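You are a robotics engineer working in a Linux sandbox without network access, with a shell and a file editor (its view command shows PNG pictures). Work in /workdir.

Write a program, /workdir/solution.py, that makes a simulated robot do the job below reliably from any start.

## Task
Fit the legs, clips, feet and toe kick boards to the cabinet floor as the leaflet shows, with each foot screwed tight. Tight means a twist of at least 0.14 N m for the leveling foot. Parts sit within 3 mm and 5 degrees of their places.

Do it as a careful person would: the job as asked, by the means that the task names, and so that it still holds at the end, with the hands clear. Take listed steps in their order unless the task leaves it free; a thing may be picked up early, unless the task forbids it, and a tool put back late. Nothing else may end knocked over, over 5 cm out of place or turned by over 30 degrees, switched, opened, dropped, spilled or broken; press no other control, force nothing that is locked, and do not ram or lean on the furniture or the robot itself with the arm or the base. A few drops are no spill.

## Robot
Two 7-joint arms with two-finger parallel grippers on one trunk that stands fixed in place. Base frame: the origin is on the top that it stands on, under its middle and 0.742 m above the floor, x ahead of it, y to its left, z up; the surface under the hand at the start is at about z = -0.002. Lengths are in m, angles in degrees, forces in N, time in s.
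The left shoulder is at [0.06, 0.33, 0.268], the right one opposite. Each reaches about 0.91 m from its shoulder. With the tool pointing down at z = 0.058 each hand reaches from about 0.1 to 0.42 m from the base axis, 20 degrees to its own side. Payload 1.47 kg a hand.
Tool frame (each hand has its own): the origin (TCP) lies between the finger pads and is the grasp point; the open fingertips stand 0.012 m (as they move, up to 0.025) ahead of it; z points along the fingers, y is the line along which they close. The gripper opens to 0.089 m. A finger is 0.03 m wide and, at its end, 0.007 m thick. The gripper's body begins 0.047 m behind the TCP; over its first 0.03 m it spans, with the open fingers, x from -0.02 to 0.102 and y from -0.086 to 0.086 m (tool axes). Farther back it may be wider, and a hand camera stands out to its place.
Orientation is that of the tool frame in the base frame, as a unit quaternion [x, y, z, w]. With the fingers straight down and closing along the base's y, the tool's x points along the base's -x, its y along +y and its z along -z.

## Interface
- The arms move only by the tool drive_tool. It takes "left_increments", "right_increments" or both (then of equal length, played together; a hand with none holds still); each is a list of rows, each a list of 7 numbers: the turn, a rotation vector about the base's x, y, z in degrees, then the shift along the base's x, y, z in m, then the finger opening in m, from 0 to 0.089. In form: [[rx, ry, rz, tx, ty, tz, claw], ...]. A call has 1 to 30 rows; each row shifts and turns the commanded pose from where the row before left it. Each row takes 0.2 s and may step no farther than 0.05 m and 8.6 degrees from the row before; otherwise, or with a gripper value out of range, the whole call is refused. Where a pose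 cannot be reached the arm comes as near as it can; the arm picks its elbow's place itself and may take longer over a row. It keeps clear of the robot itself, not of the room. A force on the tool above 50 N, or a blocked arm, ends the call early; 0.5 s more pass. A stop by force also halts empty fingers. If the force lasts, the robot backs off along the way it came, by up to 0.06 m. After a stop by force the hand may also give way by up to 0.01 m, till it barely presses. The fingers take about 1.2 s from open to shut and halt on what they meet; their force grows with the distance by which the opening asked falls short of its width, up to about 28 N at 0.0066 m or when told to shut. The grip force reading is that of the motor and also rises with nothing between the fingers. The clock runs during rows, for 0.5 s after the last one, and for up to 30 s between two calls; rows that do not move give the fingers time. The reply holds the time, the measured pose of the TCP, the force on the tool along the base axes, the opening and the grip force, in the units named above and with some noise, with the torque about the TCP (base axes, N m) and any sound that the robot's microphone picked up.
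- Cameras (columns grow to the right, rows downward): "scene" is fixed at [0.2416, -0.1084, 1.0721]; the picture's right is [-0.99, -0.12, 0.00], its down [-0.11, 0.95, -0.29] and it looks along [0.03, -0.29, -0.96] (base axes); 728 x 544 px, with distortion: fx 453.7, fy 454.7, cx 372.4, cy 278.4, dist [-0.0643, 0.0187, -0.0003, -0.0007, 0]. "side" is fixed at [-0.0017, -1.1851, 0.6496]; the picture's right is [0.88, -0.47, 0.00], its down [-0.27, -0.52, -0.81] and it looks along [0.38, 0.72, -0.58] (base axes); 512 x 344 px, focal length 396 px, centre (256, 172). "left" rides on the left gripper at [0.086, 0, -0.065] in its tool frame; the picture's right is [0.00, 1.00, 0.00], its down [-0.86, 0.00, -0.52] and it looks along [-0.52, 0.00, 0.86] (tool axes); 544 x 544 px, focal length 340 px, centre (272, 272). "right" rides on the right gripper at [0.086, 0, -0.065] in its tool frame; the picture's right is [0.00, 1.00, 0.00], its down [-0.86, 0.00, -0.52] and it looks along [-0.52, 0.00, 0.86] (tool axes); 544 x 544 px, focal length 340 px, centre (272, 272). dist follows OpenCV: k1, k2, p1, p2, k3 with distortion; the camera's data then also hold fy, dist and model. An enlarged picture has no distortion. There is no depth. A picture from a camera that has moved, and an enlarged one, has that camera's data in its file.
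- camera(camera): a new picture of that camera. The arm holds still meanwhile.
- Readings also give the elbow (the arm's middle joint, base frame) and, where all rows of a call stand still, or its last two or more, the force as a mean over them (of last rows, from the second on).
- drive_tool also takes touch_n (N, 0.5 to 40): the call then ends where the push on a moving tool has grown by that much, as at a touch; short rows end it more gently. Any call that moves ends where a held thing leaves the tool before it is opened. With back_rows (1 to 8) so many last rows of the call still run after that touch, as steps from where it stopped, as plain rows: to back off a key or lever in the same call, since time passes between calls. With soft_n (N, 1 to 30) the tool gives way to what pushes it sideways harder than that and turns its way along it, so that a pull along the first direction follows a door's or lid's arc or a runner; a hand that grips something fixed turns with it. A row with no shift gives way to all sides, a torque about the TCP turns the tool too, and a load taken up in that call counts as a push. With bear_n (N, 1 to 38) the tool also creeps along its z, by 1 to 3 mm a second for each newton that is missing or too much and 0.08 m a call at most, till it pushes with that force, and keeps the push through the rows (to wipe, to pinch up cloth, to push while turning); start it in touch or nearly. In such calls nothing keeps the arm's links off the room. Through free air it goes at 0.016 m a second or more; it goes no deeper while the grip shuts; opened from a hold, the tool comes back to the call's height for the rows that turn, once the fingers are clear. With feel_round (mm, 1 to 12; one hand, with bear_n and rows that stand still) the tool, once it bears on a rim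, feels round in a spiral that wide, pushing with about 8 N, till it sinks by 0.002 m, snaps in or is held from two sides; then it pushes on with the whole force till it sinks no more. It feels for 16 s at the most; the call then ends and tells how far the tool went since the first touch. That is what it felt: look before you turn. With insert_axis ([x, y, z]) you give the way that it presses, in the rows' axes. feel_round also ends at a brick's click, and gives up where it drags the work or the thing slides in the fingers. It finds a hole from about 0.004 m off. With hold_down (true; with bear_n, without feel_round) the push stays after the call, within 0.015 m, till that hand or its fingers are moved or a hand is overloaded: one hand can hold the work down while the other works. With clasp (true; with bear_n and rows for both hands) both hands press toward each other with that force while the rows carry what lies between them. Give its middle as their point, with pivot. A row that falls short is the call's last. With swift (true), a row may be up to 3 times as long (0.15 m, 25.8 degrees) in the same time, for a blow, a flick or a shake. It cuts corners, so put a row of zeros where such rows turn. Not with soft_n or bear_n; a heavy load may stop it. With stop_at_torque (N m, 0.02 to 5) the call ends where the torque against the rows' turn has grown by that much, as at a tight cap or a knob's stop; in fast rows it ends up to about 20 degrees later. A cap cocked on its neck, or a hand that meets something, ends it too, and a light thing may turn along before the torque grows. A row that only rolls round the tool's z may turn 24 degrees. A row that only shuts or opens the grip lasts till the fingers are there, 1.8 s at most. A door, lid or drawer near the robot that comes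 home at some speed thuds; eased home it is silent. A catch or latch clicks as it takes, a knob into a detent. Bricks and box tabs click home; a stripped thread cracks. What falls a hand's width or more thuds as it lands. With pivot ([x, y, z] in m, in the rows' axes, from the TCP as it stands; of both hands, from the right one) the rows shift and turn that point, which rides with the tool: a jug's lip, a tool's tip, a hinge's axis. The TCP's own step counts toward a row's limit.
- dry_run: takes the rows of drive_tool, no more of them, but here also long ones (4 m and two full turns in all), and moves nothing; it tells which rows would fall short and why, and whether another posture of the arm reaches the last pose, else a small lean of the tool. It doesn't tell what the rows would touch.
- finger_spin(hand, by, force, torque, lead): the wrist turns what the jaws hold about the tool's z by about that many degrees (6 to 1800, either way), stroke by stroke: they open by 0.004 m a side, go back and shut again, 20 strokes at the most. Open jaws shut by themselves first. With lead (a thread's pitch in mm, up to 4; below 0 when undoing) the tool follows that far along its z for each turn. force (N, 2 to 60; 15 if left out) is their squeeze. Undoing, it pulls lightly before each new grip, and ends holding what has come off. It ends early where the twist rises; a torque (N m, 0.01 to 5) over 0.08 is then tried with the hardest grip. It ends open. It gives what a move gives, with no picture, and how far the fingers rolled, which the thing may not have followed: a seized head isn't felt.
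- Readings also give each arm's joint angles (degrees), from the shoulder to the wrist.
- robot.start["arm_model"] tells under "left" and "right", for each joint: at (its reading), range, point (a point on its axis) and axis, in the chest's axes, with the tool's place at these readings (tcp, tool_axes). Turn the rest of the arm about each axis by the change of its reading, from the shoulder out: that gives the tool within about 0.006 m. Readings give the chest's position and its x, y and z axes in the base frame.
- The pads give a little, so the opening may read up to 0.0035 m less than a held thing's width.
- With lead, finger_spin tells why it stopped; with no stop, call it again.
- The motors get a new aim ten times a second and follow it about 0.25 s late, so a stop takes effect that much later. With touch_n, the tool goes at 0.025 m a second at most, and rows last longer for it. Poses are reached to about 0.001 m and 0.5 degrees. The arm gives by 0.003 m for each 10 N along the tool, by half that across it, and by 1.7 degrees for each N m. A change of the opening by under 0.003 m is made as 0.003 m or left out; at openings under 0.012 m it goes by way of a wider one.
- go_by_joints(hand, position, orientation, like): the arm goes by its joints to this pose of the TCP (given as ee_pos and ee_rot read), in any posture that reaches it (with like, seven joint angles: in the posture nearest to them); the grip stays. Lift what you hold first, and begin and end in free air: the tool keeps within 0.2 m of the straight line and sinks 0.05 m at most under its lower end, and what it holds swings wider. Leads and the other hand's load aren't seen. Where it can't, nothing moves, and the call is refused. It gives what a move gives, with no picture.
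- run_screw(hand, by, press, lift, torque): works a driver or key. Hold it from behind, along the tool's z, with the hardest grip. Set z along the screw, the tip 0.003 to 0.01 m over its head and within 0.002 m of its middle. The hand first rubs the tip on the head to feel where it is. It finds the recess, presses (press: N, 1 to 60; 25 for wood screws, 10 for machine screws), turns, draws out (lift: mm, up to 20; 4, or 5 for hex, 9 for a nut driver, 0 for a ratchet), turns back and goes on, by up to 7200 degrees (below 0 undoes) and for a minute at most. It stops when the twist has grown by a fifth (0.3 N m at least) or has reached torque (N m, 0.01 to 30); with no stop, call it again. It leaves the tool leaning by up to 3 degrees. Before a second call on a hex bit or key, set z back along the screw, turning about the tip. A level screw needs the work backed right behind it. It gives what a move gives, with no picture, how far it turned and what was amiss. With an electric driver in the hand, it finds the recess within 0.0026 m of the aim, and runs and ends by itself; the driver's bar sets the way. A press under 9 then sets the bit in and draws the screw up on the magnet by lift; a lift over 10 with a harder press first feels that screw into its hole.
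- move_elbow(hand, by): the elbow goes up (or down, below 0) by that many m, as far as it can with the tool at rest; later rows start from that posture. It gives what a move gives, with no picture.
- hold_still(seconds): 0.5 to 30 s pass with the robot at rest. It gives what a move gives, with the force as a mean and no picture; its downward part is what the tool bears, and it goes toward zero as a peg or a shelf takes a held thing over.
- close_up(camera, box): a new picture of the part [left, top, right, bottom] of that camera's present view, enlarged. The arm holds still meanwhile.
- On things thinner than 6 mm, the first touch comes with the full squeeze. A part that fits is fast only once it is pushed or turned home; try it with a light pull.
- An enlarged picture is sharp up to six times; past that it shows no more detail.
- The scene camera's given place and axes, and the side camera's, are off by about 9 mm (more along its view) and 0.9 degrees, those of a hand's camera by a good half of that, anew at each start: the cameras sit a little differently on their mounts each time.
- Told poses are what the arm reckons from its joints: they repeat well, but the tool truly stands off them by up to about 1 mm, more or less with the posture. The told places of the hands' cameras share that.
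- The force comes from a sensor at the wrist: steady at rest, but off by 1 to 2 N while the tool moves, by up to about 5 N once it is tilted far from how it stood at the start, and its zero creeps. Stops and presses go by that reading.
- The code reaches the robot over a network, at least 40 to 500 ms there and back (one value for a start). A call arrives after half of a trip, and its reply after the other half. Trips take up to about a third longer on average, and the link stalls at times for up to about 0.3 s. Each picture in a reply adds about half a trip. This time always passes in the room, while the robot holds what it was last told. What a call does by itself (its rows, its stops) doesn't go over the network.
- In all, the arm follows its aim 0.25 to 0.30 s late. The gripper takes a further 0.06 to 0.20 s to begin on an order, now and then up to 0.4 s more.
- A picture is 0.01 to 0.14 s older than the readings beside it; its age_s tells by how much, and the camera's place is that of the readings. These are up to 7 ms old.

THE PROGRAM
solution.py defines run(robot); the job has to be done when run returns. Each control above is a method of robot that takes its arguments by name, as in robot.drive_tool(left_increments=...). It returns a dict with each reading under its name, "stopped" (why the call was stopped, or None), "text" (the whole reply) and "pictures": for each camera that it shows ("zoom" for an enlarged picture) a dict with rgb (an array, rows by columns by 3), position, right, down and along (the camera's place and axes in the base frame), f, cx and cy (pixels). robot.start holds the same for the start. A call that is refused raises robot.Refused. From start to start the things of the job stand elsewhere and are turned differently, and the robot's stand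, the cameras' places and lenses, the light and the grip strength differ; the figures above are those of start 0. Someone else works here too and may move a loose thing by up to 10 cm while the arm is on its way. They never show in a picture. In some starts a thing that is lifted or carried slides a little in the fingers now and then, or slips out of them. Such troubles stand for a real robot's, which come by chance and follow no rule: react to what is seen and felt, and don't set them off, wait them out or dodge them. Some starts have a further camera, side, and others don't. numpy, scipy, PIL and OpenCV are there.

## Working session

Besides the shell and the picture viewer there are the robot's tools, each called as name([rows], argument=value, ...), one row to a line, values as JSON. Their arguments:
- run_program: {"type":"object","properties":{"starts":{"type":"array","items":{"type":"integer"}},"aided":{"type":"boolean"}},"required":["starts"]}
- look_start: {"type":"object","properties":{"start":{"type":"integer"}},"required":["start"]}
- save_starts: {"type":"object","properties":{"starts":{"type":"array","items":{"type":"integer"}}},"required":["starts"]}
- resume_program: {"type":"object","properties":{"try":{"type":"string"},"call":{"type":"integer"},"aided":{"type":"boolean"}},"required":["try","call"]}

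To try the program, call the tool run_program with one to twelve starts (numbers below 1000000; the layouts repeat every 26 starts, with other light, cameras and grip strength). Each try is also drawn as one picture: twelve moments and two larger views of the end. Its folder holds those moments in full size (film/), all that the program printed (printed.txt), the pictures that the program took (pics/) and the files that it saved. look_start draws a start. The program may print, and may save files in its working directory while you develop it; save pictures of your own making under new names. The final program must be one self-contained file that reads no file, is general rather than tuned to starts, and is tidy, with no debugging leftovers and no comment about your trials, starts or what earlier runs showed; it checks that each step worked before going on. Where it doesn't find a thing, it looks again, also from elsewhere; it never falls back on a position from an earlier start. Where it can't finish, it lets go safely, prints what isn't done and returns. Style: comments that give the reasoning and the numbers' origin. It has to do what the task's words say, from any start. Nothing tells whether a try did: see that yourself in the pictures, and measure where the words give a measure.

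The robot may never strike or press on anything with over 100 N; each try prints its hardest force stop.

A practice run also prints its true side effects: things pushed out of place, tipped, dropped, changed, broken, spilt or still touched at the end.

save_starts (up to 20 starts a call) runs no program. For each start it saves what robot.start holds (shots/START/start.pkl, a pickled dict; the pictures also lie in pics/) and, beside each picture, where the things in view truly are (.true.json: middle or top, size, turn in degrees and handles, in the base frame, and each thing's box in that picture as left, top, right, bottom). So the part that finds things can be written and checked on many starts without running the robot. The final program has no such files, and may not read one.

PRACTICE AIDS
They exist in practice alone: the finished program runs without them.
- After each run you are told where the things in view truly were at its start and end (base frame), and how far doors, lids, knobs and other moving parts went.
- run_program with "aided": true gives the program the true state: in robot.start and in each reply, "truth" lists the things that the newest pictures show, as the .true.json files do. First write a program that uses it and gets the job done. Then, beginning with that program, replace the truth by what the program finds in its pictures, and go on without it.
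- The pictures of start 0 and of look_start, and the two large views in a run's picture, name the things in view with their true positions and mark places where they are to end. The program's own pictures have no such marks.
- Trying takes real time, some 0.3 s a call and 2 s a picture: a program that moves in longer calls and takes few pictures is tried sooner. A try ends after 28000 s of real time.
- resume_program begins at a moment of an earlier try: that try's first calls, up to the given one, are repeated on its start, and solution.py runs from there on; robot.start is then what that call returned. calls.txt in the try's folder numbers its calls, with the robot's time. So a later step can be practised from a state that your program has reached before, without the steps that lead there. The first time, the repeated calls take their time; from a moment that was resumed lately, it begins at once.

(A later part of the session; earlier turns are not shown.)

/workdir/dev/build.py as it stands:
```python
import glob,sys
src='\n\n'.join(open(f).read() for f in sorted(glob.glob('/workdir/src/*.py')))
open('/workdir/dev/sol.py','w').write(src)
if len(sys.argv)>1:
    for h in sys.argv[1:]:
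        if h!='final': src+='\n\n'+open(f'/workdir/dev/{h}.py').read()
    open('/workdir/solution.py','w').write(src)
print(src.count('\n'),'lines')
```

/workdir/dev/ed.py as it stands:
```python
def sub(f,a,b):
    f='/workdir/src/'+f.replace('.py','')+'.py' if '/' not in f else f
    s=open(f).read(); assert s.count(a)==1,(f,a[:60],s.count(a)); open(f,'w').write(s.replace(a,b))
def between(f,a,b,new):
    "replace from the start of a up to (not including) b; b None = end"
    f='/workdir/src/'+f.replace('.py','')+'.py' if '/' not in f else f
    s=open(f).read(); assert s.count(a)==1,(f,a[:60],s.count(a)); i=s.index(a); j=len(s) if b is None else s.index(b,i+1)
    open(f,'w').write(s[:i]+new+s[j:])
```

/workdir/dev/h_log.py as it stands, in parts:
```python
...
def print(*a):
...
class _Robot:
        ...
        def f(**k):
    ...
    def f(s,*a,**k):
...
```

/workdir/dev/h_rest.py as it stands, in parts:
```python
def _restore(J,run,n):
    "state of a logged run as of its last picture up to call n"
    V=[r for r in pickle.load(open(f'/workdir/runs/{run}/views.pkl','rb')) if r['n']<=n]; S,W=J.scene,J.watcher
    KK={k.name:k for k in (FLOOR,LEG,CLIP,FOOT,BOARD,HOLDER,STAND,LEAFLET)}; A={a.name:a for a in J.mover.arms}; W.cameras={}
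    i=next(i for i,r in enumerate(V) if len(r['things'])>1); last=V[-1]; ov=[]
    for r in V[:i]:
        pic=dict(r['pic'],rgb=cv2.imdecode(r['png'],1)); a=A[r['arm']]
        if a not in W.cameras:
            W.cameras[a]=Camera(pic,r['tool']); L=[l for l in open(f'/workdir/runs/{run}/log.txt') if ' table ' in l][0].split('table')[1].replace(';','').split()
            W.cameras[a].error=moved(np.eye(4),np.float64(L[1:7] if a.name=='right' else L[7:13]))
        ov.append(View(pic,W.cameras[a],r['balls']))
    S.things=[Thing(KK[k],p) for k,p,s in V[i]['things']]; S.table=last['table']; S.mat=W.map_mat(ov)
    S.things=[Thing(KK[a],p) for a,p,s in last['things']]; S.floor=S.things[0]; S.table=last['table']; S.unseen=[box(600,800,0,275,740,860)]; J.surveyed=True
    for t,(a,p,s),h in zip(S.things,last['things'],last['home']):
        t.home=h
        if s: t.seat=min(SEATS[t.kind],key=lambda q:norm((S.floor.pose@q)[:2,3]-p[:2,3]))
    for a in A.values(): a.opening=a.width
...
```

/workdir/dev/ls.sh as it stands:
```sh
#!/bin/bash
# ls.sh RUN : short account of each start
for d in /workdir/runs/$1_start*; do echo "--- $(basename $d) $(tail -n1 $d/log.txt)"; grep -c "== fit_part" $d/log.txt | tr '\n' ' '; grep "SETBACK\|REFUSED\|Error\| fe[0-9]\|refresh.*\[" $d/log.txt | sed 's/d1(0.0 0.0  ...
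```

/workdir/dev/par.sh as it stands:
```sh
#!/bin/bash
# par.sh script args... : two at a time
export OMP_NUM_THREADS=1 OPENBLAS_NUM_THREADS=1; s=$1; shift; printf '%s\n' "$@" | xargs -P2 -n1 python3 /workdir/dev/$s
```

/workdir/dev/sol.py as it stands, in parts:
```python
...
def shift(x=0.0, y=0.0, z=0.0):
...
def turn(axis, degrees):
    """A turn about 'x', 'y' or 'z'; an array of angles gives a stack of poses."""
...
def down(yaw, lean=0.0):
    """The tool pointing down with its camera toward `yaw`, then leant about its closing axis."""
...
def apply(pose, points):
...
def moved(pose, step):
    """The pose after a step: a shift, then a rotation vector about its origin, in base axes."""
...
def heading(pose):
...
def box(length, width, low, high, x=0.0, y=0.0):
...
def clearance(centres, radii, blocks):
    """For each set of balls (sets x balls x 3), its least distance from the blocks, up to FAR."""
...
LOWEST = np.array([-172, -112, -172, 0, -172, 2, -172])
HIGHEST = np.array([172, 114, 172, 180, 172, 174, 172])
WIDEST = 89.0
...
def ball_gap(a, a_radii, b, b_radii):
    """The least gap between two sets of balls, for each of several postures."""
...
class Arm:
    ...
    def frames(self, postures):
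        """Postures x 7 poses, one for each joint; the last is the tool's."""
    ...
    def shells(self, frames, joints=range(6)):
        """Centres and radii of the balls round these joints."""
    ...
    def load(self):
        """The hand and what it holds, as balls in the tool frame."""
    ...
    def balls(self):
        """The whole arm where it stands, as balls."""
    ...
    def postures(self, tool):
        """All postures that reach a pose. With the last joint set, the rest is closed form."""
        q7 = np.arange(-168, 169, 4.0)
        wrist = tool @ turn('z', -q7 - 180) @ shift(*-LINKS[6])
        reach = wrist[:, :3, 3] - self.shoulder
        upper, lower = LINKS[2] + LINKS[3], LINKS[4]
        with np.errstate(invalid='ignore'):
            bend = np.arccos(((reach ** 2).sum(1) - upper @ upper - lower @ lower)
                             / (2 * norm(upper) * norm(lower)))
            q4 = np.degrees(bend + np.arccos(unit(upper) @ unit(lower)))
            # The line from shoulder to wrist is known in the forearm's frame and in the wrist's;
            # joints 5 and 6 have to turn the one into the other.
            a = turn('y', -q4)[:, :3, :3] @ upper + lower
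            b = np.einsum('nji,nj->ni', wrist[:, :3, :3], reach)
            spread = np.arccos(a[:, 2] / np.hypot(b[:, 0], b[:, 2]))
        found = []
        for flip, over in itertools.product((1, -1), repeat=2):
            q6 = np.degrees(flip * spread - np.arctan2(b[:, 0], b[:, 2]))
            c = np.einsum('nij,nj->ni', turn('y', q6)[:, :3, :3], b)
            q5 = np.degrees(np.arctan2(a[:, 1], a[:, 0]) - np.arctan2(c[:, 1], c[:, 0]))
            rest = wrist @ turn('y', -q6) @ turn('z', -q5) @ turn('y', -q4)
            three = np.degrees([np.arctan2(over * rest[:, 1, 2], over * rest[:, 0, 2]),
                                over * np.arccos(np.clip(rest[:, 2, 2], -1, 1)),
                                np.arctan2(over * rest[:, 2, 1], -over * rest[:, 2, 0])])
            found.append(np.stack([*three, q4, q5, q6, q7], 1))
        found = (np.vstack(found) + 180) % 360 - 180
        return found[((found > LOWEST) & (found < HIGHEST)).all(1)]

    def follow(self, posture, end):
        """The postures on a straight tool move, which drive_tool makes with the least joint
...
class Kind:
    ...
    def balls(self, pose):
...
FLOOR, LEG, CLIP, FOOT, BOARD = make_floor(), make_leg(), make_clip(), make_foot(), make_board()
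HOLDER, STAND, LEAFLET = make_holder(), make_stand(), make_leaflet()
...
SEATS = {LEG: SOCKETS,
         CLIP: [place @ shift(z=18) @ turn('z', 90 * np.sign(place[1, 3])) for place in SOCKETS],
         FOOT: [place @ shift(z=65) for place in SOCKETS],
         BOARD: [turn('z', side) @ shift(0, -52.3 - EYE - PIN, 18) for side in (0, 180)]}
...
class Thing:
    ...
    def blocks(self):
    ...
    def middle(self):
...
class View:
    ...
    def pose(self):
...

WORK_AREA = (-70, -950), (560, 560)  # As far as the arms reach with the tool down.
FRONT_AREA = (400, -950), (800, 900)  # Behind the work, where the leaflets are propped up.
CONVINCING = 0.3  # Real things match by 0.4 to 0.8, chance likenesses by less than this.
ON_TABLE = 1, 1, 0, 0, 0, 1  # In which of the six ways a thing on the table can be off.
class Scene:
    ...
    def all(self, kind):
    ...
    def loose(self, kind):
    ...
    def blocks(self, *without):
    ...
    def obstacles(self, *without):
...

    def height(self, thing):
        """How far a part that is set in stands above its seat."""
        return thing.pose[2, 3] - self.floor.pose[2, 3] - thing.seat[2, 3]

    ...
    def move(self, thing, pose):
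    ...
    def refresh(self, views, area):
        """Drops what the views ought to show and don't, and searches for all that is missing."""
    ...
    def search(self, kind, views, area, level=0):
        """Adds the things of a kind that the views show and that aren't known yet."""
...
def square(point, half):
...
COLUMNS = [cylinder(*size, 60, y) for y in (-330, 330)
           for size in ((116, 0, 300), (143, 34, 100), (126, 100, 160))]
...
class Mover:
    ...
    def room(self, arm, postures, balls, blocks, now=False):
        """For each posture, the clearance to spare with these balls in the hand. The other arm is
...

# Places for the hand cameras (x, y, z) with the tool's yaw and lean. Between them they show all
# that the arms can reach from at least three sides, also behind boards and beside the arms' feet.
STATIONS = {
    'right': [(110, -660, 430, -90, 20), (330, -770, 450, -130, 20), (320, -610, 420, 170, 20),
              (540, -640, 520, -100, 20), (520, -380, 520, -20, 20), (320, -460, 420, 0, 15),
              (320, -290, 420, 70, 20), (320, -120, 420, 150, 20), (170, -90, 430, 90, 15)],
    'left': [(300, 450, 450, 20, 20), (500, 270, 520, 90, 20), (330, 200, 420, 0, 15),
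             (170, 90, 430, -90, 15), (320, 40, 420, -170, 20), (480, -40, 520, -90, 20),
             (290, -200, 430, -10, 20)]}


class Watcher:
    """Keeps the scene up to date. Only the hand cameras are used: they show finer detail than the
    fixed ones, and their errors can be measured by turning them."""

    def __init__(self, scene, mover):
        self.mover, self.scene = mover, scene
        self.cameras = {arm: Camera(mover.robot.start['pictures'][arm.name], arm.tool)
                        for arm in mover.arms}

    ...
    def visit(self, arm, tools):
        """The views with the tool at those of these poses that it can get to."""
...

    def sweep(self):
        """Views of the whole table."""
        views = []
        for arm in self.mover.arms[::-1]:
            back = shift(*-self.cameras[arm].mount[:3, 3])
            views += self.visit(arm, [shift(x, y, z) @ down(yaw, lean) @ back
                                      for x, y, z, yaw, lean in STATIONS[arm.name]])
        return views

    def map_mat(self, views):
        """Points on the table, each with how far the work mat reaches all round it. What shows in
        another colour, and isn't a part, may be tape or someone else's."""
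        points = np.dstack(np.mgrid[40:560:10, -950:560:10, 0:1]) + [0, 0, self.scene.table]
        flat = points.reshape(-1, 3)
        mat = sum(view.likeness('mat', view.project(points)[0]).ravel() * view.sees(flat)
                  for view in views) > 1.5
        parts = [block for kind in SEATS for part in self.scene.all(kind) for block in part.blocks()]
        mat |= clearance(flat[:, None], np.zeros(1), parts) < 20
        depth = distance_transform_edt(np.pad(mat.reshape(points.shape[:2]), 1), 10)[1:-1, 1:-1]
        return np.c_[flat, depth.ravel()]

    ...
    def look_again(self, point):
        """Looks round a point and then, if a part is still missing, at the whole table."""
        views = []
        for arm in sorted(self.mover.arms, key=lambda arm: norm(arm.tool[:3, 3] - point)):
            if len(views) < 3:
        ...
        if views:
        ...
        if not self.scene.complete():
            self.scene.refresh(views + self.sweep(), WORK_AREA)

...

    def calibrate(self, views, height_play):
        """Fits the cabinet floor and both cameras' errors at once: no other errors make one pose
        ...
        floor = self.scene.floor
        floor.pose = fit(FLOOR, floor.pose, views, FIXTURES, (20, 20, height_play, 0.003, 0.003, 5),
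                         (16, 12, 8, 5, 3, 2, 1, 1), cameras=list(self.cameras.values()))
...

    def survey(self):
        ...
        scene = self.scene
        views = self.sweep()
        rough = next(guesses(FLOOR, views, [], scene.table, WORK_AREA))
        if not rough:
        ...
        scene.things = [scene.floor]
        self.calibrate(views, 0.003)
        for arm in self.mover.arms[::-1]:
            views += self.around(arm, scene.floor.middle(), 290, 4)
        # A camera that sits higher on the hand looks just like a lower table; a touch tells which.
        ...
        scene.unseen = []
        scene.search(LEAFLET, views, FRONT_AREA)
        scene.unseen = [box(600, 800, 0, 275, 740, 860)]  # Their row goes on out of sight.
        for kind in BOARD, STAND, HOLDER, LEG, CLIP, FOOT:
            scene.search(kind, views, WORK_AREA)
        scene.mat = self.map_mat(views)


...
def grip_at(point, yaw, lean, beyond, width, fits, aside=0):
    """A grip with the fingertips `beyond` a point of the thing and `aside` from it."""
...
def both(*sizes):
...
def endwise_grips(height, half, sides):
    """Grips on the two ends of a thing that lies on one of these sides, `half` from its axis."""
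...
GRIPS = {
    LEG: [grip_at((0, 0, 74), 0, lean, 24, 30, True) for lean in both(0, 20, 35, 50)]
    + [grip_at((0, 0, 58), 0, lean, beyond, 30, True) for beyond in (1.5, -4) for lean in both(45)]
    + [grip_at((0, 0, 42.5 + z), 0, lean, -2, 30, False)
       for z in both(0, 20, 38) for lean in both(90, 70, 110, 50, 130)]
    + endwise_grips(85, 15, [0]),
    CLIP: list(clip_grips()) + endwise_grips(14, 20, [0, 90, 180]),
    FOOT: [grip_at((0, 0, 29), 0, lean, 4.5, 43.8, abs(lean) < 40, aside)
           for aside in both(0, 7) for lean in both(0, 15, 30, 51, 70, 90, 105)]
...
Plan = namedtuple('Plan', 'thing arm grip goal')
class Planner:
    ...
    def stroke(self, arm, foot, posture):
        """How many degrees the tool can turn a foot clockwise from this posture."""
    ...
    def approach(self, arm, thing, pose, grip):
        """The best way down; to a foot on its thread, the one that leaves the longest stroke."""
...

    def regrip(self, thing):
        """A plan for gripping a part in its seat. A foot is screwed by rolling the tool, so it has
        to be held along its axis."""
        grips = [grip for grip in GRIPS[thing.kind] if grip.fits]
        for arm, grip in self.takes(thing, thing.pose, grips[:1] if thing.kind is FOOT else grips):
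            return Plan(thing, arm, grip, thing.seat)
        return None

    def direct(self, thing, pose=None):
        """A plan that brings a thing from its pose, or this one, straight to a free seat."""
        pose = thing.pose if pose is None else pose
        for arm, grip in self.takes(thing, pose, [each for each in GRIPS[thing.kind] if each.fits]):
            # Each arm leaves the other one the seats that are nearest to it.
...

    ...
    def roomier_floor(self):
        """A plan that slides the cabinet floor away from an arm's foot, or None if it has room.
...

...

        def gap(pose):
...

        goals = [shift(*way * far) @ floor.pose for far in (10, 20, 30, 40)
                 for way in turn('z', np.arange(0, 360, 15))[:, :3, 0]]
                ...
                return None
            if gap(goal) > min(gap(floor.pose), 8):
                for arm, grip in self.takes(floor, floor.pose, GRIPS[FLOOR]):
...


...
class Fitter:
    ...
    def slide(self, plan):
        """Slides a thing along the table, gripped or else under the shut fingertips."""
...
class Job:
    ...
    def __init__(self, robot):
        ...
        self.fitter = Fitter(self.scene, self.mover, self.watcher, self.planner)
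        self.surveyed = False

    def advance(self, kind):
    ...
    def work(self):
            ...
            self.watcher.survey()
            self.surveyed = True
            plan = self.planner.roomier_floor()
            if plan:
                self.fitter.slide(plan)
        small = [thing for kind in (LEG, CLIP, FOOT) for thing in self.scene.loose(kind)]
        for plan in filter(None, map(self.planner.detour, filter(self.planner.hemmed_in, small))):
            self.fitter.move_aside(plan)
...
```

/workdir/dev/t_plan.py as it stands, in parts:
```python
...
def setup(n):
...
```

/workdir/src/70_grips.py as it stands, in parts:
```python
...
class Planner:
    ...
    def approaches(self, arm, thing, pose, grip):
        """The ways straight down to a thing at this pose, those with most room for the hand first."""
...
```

```bash
cd /workdir && N=7 W=170 bash dev/ls.sh 029 | sed 's/  */ /g'
```

```text
--- 029_start10 646 1543.3 end real 2191 cpu 111
15 238 513.3 !! SETBACK a clip is not where it was
 251 537.2 refresh 4 views; gone clip[349.7 140.4 -1.3|-0.3 t0.0] new clip[266.3 155.7 -1.3|-0.6 t0.0]
 312 698.4 !! SETBACK a clip is not seen in its place
All parts are fitted.
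--- 029_start11 684 1456.2 end real 1996 cpu 185
10 102 167.4 REFUSED go_by_joints it found no way there; nothing moved from -15.4 -57.6 2.0 161.4 -13.3 89.3 132.1 to -65.9 -1.9 17.3 116.2 11.2 82.9 -150.8 w 30.0
 102 167.4 !! SETBACK go_by_joints was refused: it found no way there; nothing moved
 103 167.4 REFUSED go_by_joints it found no way there; nothing moved from -15.4 -57.6 2.0 161.4 -13.3 89.3 132.1 to -74.4 -3.6 19.7 113.9 18.6 84.9 -140.0 w 30.0
 103 167.4 !! SETBACK go_by_joints was refused: it found no way there; nothing moved
 104 167.4 REFUSED go_by_joints it found no way there; nothing moved from -15.4 -57.6 2.0 161.4 -13.3 89.3 132.1 to -61.9 -11.1 20.2 123.3 16.3 91.6 -140.1 w 30.0
 104 167.4 !! SETBACK go_by_joints was refused: it found no way there; nothing moved
 105 167.4 REFUSED go_by_joints it found no way there; nothing moved from -15.4 -57.6 2.0 161.4 -13.3 89.3 132.1 to -64.3 2.5 16.7 111.4 6.5 85.1 -143.9 w 30.0
Not fitted: clip (1 of them), foot (3 of them), board (2 of them).
--- 029_start12 563 1301.6 end real 1928 cpu 93
14 139 272.5 r be12 fe4 [382.6 -258.5 92.2|97.2 t0.2] F -0.2 0.1 0.7 T0.00 w30.0 STOP stopped in row 1 (right hand): it sank and bears again, or i .. s held from two s
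All parts are fitted.
--- 029_start14 744 1757.4 end real 2218 cpu 195
12 106 199.7 !! SETBACK a leg slipped out of the fingers
 119 221.3 refresh 4 views; gone new leg[210.5 156.8 8.9|-1.4 t90.0]
 157 341.1 l be12 fe4 [297.1 52.9 89.4|90.8 t0.3] F 3.4 3.5 5.1 T-0.04 w30.0 
 224 519.4 !! SETBACK a leg is not seen in its place
 266 620.5 !! SETBACK a clip is not where it was
 279 646.0 refresh 4 views; gone clip[246.6 -514.5 -6.1|68.3 t0.0] new clip[331.1 -506.6 -6.1|82.6 t0.0]
 323 765.7 !! SETBACK a clip is not seen in its place
Not fitted: clip (1 of them), foot (3 of them), board (2 of them).
--- 029_start15 666 1500.9 end real 2078 cpu 93
14 93 161.8 !! SETBACK a cabinet floor is not where it was
 280 621.7 !! SETBACK a clip is not seen in its place
All parts are fitted.
--- 029_start17 701 1513.2 end real 2161 cpu 107
15 182 358.8 !! SETBACK a clip is not where it was
 195 381.2 refresh 4 views; gone clip[448.2 -753.8 -2.1|-101.8 t0.0] new clip[374.4 -783.4 -2.1|-90.1 t0.0]
 260 542.9 !! SETBACK a clip is not seen in its place
 294 622.4 !! SETBACK a clip is not seen in its place
All parts are fitted.
--- 029_start18 655 1592.2 end real 2198 cpu 143
12 142 288.2 REFUSED go_by_joints it found no way there; nothing moved from -31.6 8.7 11.0 88.3 15.9 113.8 6.1 to -56.4 52.9 -9.3 26.3 30.3 126.5 -140.7 w 29.9
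 142 288.2 !! SETBACK go_by_joints was refused: it found no way there; nothing moved
 143 288.2 REFUSED go_by_joints it found no way there; nothing moved from -31.6 8.7 11.0 88.3 15.9 113.8 6.1 to -59.1 54.7 -3.3 24.4 30.9 111.4 -139.3 w 29.9
 143 288.2 !! SETBACK go_by_joints was refused: it found no way there; nothing moved
 152 315.9 l be12 fe4 [370.4 -104.0 92.7|96.7 t45.5] F -0.3 -0.4 1.4 T-0.02 w29.9 STOP stopped in row 1 (left hand): it sank and bears again, or is .. held from two
 219 485.1 r be12 fe4 [264.3 -94.1 118.7|-172.9 t1.3] F -0.2 -1.1 -0.7 T0.01 w40.0 STOP stopped in row 1 (right hand): it sank and bears again, or i .. s held from t
 488 1199.8 r be12 fe4 [251.9 85.6 140.9|-171.0 t33.8] F -0.2 -2.2 7.2 T-0.09 w43.2 
Not fitted: leg (1 of them), clip (1 of them), foot (1 of them), board (2 of them).
--- 029_start20 737 1658.3 end real 2345 cpu 142
17 210 416.9 REFUSED go_by_joints it found no way there; nothing moved from -90.6 -50.1 39.6 158.4 17.2 87.8 145.4 to 2.6 -19.2 24.9 136.6 18.5 84.6 -160.2 w 40.0
 210 416.9 !! SETBACK go_by_joints was refused: it found no way there; nothing moved
 250 518.4 !! SETBACK a clip is not where it was
 263 540.6 refresh 4 views; gone clip[395.4 -490.9 -3.6|-69.8 t0.0] new clip[332.5 -511.9 -3.6|-61.2 t0.0]
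 531 1172.2 !! SETBACK it is not clear how the foot lies in the fingers
 552 1217.2 !! SETBACK a foot is not where it was
 565 1237.3 refresh 4 views; gone foot[329.9 -490.0 -3.6|45.0 t0.0] new foot[332.7 -485.7 31.4|-168.2 t0.0]
All parts are fitted.
--- 029_start22 653 1673.3 end real 2276 cpu 143
17 209 468.4 !! SETBACK a clip slipped out of the fingers
 223 495.9 refresh 4 views; gone new clip[248.4 -479.8 -1.2|-67.1 t0.0]
 250 571.3 !! SETBACK a clip is not where it was
 263 596.7 refresh 4 views; gone clip[380.5 -586.7 -1.2|-156.9 t0.0] new clip[401.4 -533.3 -1.2|-153.1 t0.0]
 503 1272.3 !! SETBACK a foot slipped out of the fingers
 516 1296.1 refresh 4 views; gone new foot[473.7 -488.5 2.6|-52.1 t51.0]
 614 1565.5 !! SETBACK a board slipped out of the fingers
Not fitted: board (1 of them).
--- 029_start24 618 1422.4 end real 1945 cpu 94
14 89 137.6 !! SETBACK a cabinet floor is not where it was
 591 1367.5 REFUSED go_by_joints it found no way there; nothing moved from -0.3 -15.8 28.6 129.8 17.0 76.9 30.8 to 49.3 -65.0 -1.0 125.1 -1.1 82.2 -17.0 w 12.0
 591 1367.5 !! SETBACK go_by_joints was refused: it found no way there; nothing moved
All parts are fitted.
--- 029_start25 92 138.8 r d1(0.0 0.0 0.0 0.0) [300.3 -180.3 178.7|79.4 t0.3] F 0.1 -0.2 -0.2 T-0.01 w88.9 
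0 --- 029_start32 178 367.4 end real 833 cpu 92
3 140 277.3 !! SETBACK a leg is not seen in its place
 152 297.0 !! SETBACK no leg can be found and reached
 164 326.7 !! SETBACK no leg can be found and reached
 176 354.9 !! SETBACK no leg can be found and reached
Not fitted: leg (1 of them), clip (4 of them), foot (4 of them), board (2 of them).
```

```bash
cd /workdir && cat > /tmp/e.py <<'E'
from ed import *
sub('70_grips',"""       for z in both(0, 20, 38) for lean in both(90, 70, 110, 50, 130)]
    + endwise_grips(85, 15, [0]),""","""       for z in both(0, 20, 38) for lean in both(90, 70, 110, 50, 130)]
    + endwise_grips(85, 15, [0])
    + [grip_at((-5 * side, 0, 75), 0, lean * side, 0, 30, False, -15 * side)  # By a corner.
       for lean in (45, 20) for side in (1, -1)],""")
between('70_grips',"    def regrip(self, thing):","    def direct(","""    def regrip(self, thing):
        \"\"\"A plan for gripping a part in its seat. A foot is screwed by rolling the tool, so it has
        to be held along its axis, if possible by an arm that has room for a quarter turn.\"\"\"
        if thing.kind is FOOT:
            takes = sorted(self.takes(thing, thing.pose, GRIPS[FOOT][:1]), key=lambda take: -min(
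                self.stroke(take[0], thing, self.approach(take[0], thing, thing.pose, take[1]).low),
                90))
        else:
            takes = self.takes(thing, thing.pose, [grip for grip in GRIPS[thing.kind] if grip.fits])
        return next((Plan(thing, arm, grip, thing.seat) for arm, grip in takes), None)

""")
sub('45_scene',"""WORK_AREA = (-70, -950), (560, 560)  # As far as the arms reach with the tool down.
FRONT_AREA = (400, -950), (800, 900)  # Behind the work, where the leaflets are propped up.
""","""IN_REACH = (-70, -1200), (560, 1200)  # As far as the arms get with the tool down.
SPREAD = 640  # The work mat reaches this far to either side of the cabinet floor.
""")
sub('45_scene',"""    def height(self, thing):""","""    def area(self, near=IN_REACH[0][0], far=IN_REACH[1][0], spread=SPREAD):
        \"\"\"Two corners of the part of the table that goes with the cabinet floor.\"\"\"
        y = self.floor.pose[1, 3]
        return (near, max(y - spread, IN_REACH[0][1])), (far, min(y + spread, IN_REACH[1][1]))

    def height(self, thing):""")
between('60_looking',"# Places for the hand cameras","class Watcher","""# Places for the hand cameras (x, y, z) with the tool's yaw and lean. Between them they show all
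# that the arms can reach from at least three sides, also behind boards and beside the arms' feet.
STATIONS = {
    'right': [(110, -660, 430, -90, 20), (330, -770, 450, -130, 20), (320, -610, 420, 170, 20),
              (540, -640, 520, -100, 20), (520, -380, 520, -20, 20), (320, -460, 420, 0, 15),
              (320, -290, 420, 70, 20), (320, -120, 420, 150, 20), (170, -90, 430, 90, 15)],
    'left': [(300, 450, 450, 20, 20), (500, 270, 520, 90, 20), (330, 200, 420, 0, 15),
             (170, 90, 430, -90, 15), (320, 40, 420, -170, 20), (480, -40, 520, -90, 20),
             (290, -200, 430, -10, 20)]}
# Further ones for work that lies far out to a side, given for the left.
OUTPOSTS = [(330, 900, 430, 30, 20), (190, 1030, 420, 90, 15), (60, 900, 420, 160, 20)]


""")
between('60_looking',"    def sweep(self):","    def map_mat","""    def call_at(self, arm, stations):
        back = shift(*-self.cameras[arm].mount[:3, 3])
        return self.visit(arm, [shift(x, y, z) @ down(yaw, lean) @ back
                                for x, y, z, yaw, lean in stations])

    def sweep(self):
        \"\"\"Views of the table in front of the robot.\"\"\"
        return [view for arm in self.mover.arms[::-1]
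                for view in self.call_at(arm, STATIONS[arm.name])]

    def outskirts(self):
        \"\"\"Views of the work mat's end, if it lies beyond what a sweep shows well.\"\"\"
        y = self.scene.floor.pose[1, 3]
        arm = self.mover.arms[int(y > 0)]
        return self.call_at(arm, [np.multiply(outpost, [1, arm.side, 1, arm.side, 1])
                                  for outpost in OUTPOSTS if outpost[1] < abs(y) + SPREAD - 100])

""")
sub('60_looking',"""        points = np.dstack(np.mgrid[40:560:10, -950:560:10, 0:1]) + [0, 0, self.scene.table]
""","""        (near, right), (far, left) = self.scene.area(near=40)
        points = np.dstack(np.mgrid[near:far:10, right:left:10, 0:1]) + [0, 0, self.scene.table]
""")
sub('60_looking',"self.scene.refresh(views + self.sweep(), WORK_AREA)","self.scene.refresh(views + self.outskirts() + self.sweep(), self.scene.area())")
sub('60_looking',"scene.table, WORK_AREA))","scene.table, IN_REACH))")
sub('60_looking',"""        self.calibrate(views, 0.003)
        for arm in self.mover.arms[::-1]:
""","""        self.calibrate(views)
        views += self.outskirts()
        for arm in self.mover.arms[::-1]:
""")
sub('60_looking',"        self.calibrate(views, 0.003)\n","        self.calibrate(views)\n")
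sub('60_looking',"def calibrate(self, views, height_play):","def calibrate(self, views):")
sub('60_looking',"(20, 20, height_play, 0.003, 0.003, 5)","(20, 20, 0.003, 0.003, 0.003, 5)")
sub('60_looking',"""        scene.search(LEAFLET, views, FRONT_AREA)
        scene.unseen = [box(600, 800, 0, 275, 740, 860)]  # Their row goes on out of sight.
        for kind in BOARD, STAND, HOLDER, LEG, CLIP, FOOT:
            scene.search(kind, views, WORK_AREA)
""","""        # Leaflets are propped up in a row behind the work. It goes on out of sight to the left.
        scene.search(LEAFLET, views, ((400, -1100), (800, 900)))
        scene.unseen = [box(600, 800, 0, 275, 740, 860 + max(scene.floor.pose[1, 3] - 50, 0))]
        for kind in BOARD, STAND, HOLDER, LEG, CLIP, FOOT:
            scene.search(kind, views, scene.area())
""")
sub('45_scene',"""    def area(self, near=IN_REACH[0][0], far=IN_REACH[1][0], spread=SPREAD):
        \"\"\"Two corners of the part of the table that goes with the cabinet floor.\"\"\"
        y = self.floor.pose[1, 3]
        return (near, max(y - spread, IN_REACH[0][1])), (far, min(y + spread, IN_REACH[1][1]))
""","""    def area(self):
        \"\"\"Two corners of the part of the table that goes with the cabinet floor.\"\"\"
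        return np.clip(square(self.floor.middle(), SPREAD), *IN_REACH)
""")
sub('60_looking',"""        (near, right), (far, left) = self.scene.area(near=40)
        points = np.dstack(np.mgrid[near:far:10,""","""        (_, right), (far, left) = self.scene.area()
        points = np.dstack(np.mgrid[40:far:10,""")
sub('90_job',"""            self.surveyed = True
            plan = self.planner.roomier_floor()
            if plan:
                self.fitter.slide(plan)
""","""            self.surveyed = True
        plan = None if self.made_room else self.planner.roomier_floor()
        if plan:
            self.fitter.slide(plan)
        self.made_room = True
""")
sub('90_job',"        self.surveyed = False\n","        self.surveyed = self.made_room = False\n")
sub('/workdir/dev/h_rest.py',"J.surveyed=True","J.surveyed=J.made_room=True")
sub('/workdir/dev/h_rest.py',"S.table=last['table']; S.mat=","S.floor=S.things[0]; S.table=last['table']; S.mat=")
E
PYTHONPATH=dev python3 /tmp/e.py && python3 dev/build.py h_log && bash dev/par.sh t_plan.py 029_start32 1 21 19
```

```text
2054 lines
1 15s  slide[29. -8.] |leg r0 r0 r3 r2 |clip r0 r0 r4 viar11(229,20,0) r25 |foot r0(r320) r0(r320) r0(r240) r1(r10) |board r0 r0
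029_start32 19s  |leg r0 r0 r0 viar71(290,17,0) r0 |clip r0 r0 r0 r2 |foot r1(r320) r0(r320) r0(r200) r0(r320) |board r0 r0
21 16s  slide[ 35. -20.] |leg r0 r1 r7 r1 |clip r0 r2 r3 r25 |foot r0(r320) r1(r170) r3(r60) r3(r290) |board r0 r0
19 24s  slide[35. 20.] |leg r0 r1 r0 r7 |clip r0 r0 r0 viar66(239,107,0) r2 |foot r0(r320) r0(r240) r0(r220) r0(r320) |board r0 r26
```

```bash
cd /workdir && wc -l src/*; grep -n "    def \|^class \|^def " src/60_looking.py src/70_grips.py | cut -c1-70 | tr '\n' ';' | sed 's/src\///g; s/  */ /g'; cat > /tmp/a.py <<'E'
import sys; sys.path.insert(0,'/workdir/dev')
from t_stuck import *
S,M,P=setup(sys.argv[1]); p=P.roomier_floor(); print(S.floor.pose[:2,3],heading(S.floor.pose))
if p: S.move(S.floor,p.goal)
print([(t.kind.name,t.middle()[:2].round().tolist(),round(heading(t.pose))) for t in S.things if t.kind in (LEAFLET,BOARD)])
for k in LEG,CLIP,FOOT:
    for t,s in zip(S.loose(k),SEATS[k]): t.seat=s; t.pose=S.floor.pose@s
for t in S.all(FOOT):
    t.pose=t.pose@shift(z=12); print(t.pose[:2,3],norm(t.pose[:2,3]-[60,-330]))
    for a in M.arms: print(' ',a.name,[(round(heading(w.pose)),round(w.low[6]),P.stroke(a,t,w.low)) for w in P.approaches(a,t,t.pose,GRIPS[FOOT][0])])
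    t.pose=t.pose@shift(z=-12)
E
python3 /tmp/a.py 1 | cut -c1-420
```

```text
   27 src/00_head.py
  111 src/10_geometry.py
  157 src/20_arm.py
  202 src/30_parts.py
  294 src/40_vision.py
  189 src/45_scene.py
  215 src/50_motion.py
  152 src/60_looking.py
  251 src/70_grips.py
  258 src/80_fitting.py
   97 src/90_job.py
 1953 total
60_looking.py:16:class Watcher:;60_looking.py:20: def __init__(self, scene, mover):;60_looking.py:25: def picture(self, arm):;60_looking.py:30: def visit(self, arm, tools):;60_looking.py:41: def call_at(self, arm, stations):;60_looking.py:46: def sweep(self):;60_looking.py:51: def outskirts(self):;60_looking.py:58: def map_mat(self, views):;60_looking.py:71: def around(self, arm, point, distance, count);60_looking.py:88: def look_again(self, point):;60_looking.py:99: def feel_table(self):;60_looking.py:118: def calibrate(self, views):;60_looking.py:126: def survey(self):;70_grips.py:6:class Grip(namedtuple('Grip', 'tool width fits')):;70_grips.py:10: def opening(self):;70_grips.py:13: def balls(self):;70_grips.py:17:def grip_at(point, yaw, lean, beyond, width, fits, ;70_grips.py:23:def both(*sizes):;70_grips.py:27:def clip_grips():;70_grips.py:44:def endwise_grips(height, half, sides):;70_grips.py:77:class Planner:;70_grips.py:78: def __init__(self, scene, mover):;70_grips.py:81: def approaches(self, arm, thing, pose, grip):;70_grips.py:101: def stroke(self, arm, foot, posture):;70_grips.py:112: def approach(self, arm, thing, pose, grip):;70_grips.py:119: def over(self, seat):;70_grips.py:123: def takes(self, thing, pose, grips):;70_grips.py:131: def regrip(self, thing):;70_grips.py:142: def direct(self, thing, pose=None):;70_grips.py:154: def spots(self, thing):;70_grips.py:167: def resting_place(self, arm):;70_grips.py:177: def detour(self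, thing):;70_grips.py:194: def towing(self, thing):;70_grips.py:218: def hemmed_in(self, thing):;70_grips.py:227: def roomier_floor(self):;70_grips.py:233: def cramp(pose):;70_grips.py:238: def gap(pose):;[ 273.39 -309.14] 176.6560452634118
[('leaflet', [534.0, 396.0], -83), ('leaflet', [583.0, -62.0], 97), ('leaflet', [643.0, -507.0], -82), ('board', [373.0, -492.0], 14), ('board', [271.0, -137.0], -172)]
[ 395.26 -269.94] 340.5982009348821
  right [(177, -164, 320), (-3, 12, 160), (87, -76, 260), (-93, 104, 70), (72, -60, 240), (12, 0, 180), (-168, 148, 20), (162, -152, 320), (102, -92, 280), (-108, 120, 50), (-78, 88, 80), (-18, 28, 150), (-153, 160, 10), (57, -48, 230), (117, -108, 300), (147, -136, 320), (-33, 44, 130), (-63, 72, 100), (-123, 132, 40), (-138, 148, 20), (42, -32, 210), (132, -120, 300), (-48, 60, 110), (27, -16, 190)]
  left [(177, 120, 50), (-3, -60, 240), (87, -148, 320), (-93, 32, 140), (72, -132, 320), (12, -72, 250), (-168, 108, 60), (162, 136, 30), (102, -164, 320), (-108, 48, 130), (-78, 16, 160), (-18, -44, 220), (-153, 92, 80), (57, -116, 300), (147, 152, 20), (-33, -28, 210), (-63, 4, 170), (-123, 64, 110), (-138, 76, 100), (42, -104, 290), (132, 164, 0), (-48, -12, 190), (27, -88, 270)]
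[ 389.16 -374.36] 332.13626263573684
  right [(177, 152, 20), (-93, 84, 90), (-3, -4, 180), (87, -96, 290), (12, -20, 200), (-168, 160, 10), (72, -80, 270), (-108, 100, 70), (162, -152, 320), (102, -108, 300), (-78, 72, 100), (-18, 12, 160), (-153, 144, 20), (-63, 56, 120), (27, -36, 220), (147, -152, 320), (117, -124, 310), (-123, 116, 50), (57, -64, 250), (-33, 24, 150), (132, -140, 320), (-138, 132, 40), (42, -48, 230), (-48, 40, 140)]
  left []
[ 215.57 -259.44] 170.82063034596183
  right [(-3, 28, 120), (72, -48, 200), (-18, 44, 110), (57, -32, 180), (12, 12, 140), (42, -16, 170), (27, -4, 150), (-93, 116, 30), (87, -64, 210), (-33, 56, 90), (147, -124, 230), (-108, 132, 20), (162, -136, 240), (102, -76, 230), (-78, 104, 50), (132, -108, 230), (-48, 72, 80), (-63, 88, 60), (117, -92, 240), (177, -152, 240), (-123, 148, 0)]
  left []
[ 209.47 -363.86] 153.2548538524896
  right [(27, -32, 0), (-3, -4, 0), (-48, 44, 10), (12, -16, 10), (-63, 56, 0), (-33, 28, 0), (-18, 12, 0), (117, -124, 0), (42, -48, 0), (-138, 132, 0), (102, -108, 0), (-78, 72, 0), (87, -92, 0), (-93, 88, 10), (57, -64, 0), (-123, 116, 0), (72, -76, 10), (-108, 104, 10), (-153, 148, 0)]
  left []
```

```bash
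cd /workdir && cat > /tmp/a.py <<'E'
import sys; sys.path.insert(0,'/workdir/dev')
from t_stuck import *
S,M,P=setup(sys.argv[1]); p=P.roomier_floor(); f=S.floor
for d in (0,0),(29,-8),(40,0),(39,-10),(45,0),(43,-11),(35,-20):
    T=shift(*d)@f.pose; print(d,[(o.kind.name,round(g,1)) for o in S.things[1:] if (g:=float(clearance(apply(T,FLOOR.skin)[None],np.zeros(len(FLOOR.skin)),o.blocks())[0]))<25])
if p: S.move(S.floor,p.goal)
for k in LEG,CLIP,FOOT:
    for t,s in zip(S.loose(k),SEATS[k]): t.seat=s; t.pose=S.floor.pose@s
t=S.all(FOOT)[-1]; t.pose=t.pose@shift(z=12); a=M.arms[0]; b=GRIPS[FOOT][0].balls()
for w in list(P.approaches(a,t,t.pose,GRIPS[FOOT][0]))[:9:4]:
    q=w.low; T=a.frames(q)[0,6]; print()
    for ang in range(0,100,20):
        r=a.follow(q,moved(T,[0,0,0,0,0,-ang]))
        if r is None: print('lost'); break
        q=r[-1]; fr=a.frames(q); hand=apply(fr[:,6],b[:,:3]),b[:,3]
        print(ang,q.round(),M.room(a,q,b,S.obstacles(t)),clearance(*hand,COLUMNS),ball_gap(*hand,*a.shells(fr,range(1,5))),ball_gap(*a.shells(fr,(4,5)),*a.shells(fr,(0,1))))
E
python3 /tmp/a.py 1 | cut -c1-200
```

```text
(0, 0) []
(29, -8) [('board stand', 24.0), ('leg', 10.3)]
(40, 0) [('leg', 1.2)]
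(39, -10) [('board stand', 19.6), ('leg', 1.5)]
(45, 0) [('board stand', 24.8), ('leg', -3.1)]
(43, -11) [('board stand', 17.8), ('leg', -2.0)]
(35, -20) [('board stand', 10.9), ('leg', 4.2)]

0 [ -5. -78.  -9. 180.  -9.  78. -32.] [14.16] [47.51] [44.49] [44.06]
lost

0 [ -7. -77.  -6. 180.  -6.  77.  56.] [14.16] [40.83] [36.85] [44.5]
lost

0 [ -6. -77.  -8. 180.  -8.  77. -48.] [13.93] [36.75] [38.86] [44.27]
lost
```

```bash
cd /workdir && python3 -c "
import pickle; s=pickle.load(open('shots/0/start.pkl','rb')); m=s['arm_model']['right']; print([j['range'] for j in (m['joints'] if 'joints' in m else m)])"; cat > /tmp/e.py <<'E'
from ed import *
sub('20_arm',"return found[((found > LOWEST) & (found < HIGHEST)).all(1)]","return found[((found > LOWEST + 1) & (found < HIGHEST - 1)).all(1)]")
sub('20_arm',"HIGHEST = np.array([172, 114, 172, 180,","HIGHEST = np.array([172, 114, 172, 181,")
sub('70_grips',"for far in (10, 20, 30, 40)","for far in range(10, 41, 5)")
sub('70_grips',"min(gap(floor.pose), 8)","min(gap(floor.pose), 5)")
E
PYTHONPATH=dev python3 /tmp/e.py && python3 dev/build.py h_log && python3 /tmp/a.py 1 | tail -n 14 | cut -c1-100; bash dev/par.sh t_plan.py 1 21
```

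```text
2054 lines
60 [-26. -76.  15. 179.  15.  77.   8.] [14.16] [45.17] [51.35] [46.17]
80 [-30. -77.  20. 179.  20.  78.  24.] [14.03] [52.95] [47.98] [44.47]

0 [-11. -75.  -2. 180.  -2.  75.  52.] [14.16] [45.49] [37.78] [48.47]
20 [-15. -75.   3. 179.   3.  75.  68.] [15.06] [27.45] [35.08] [48.1]
40 [-20. -75.   8. 179.   8.  76.  84.] [8.59] [20.59] [35.19] [46.99]
60 [-24. -76.  13. 179.  13.  76. 100.] [14.16] [28.15] [34.91] [46.33]
80 [-28. -77.  18. 179.  17.  78. 116.] [14.03] [38.57] [35.44] [45.93]

0 [-14. -75.   2. 180.   2.  75. -56.] [13.93] [41.3] [36.85] [48.46]
20 [-19. -75.   7. 179.   7.  76. -40.] [14.24] [50.19] [41.4] [47.25]
40 [-23. -75.  12. 179.  12.  76. -24.] [15.56] [43.72] [47.84] [46.47]
60 [-27. -76.  16. 179.  16.  77.  -8.] [14.72] [42.47] [50.69] [46.14]
80 [-31. -78.  21. 179.  21.  79.   8.] [14.] [46.71] [48.37] [43.78]
21 16s  slide[ 39. -10.] |leg r0 r0 r7 r1 |clip r0 r3 r3 r24 |foot r0(r320) r1(r180) r3(r60) r3(r270) |board r0 r0
1 18s  slide[34. -9.] |leg r0 r0 r5 r2 |clip r0 r0 r4 viar11(229,20,0) r25 |foot r0(r320) r0(r240) r0(r320) r0(r270) |board r0 r0Traceback (most recent call last):
  File "<string>", line 2, in <module>
    import pickle; s=pickle.load(open('shots/0/start.pkl','rb')); m=s['arm_model']['right']; print([j['range'] for j in (m['joints'] if 'joints' in m else m)])
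                                                                                                    ~^^^^^^^^^
TypeError: string indices must be integers, not 'str'
```

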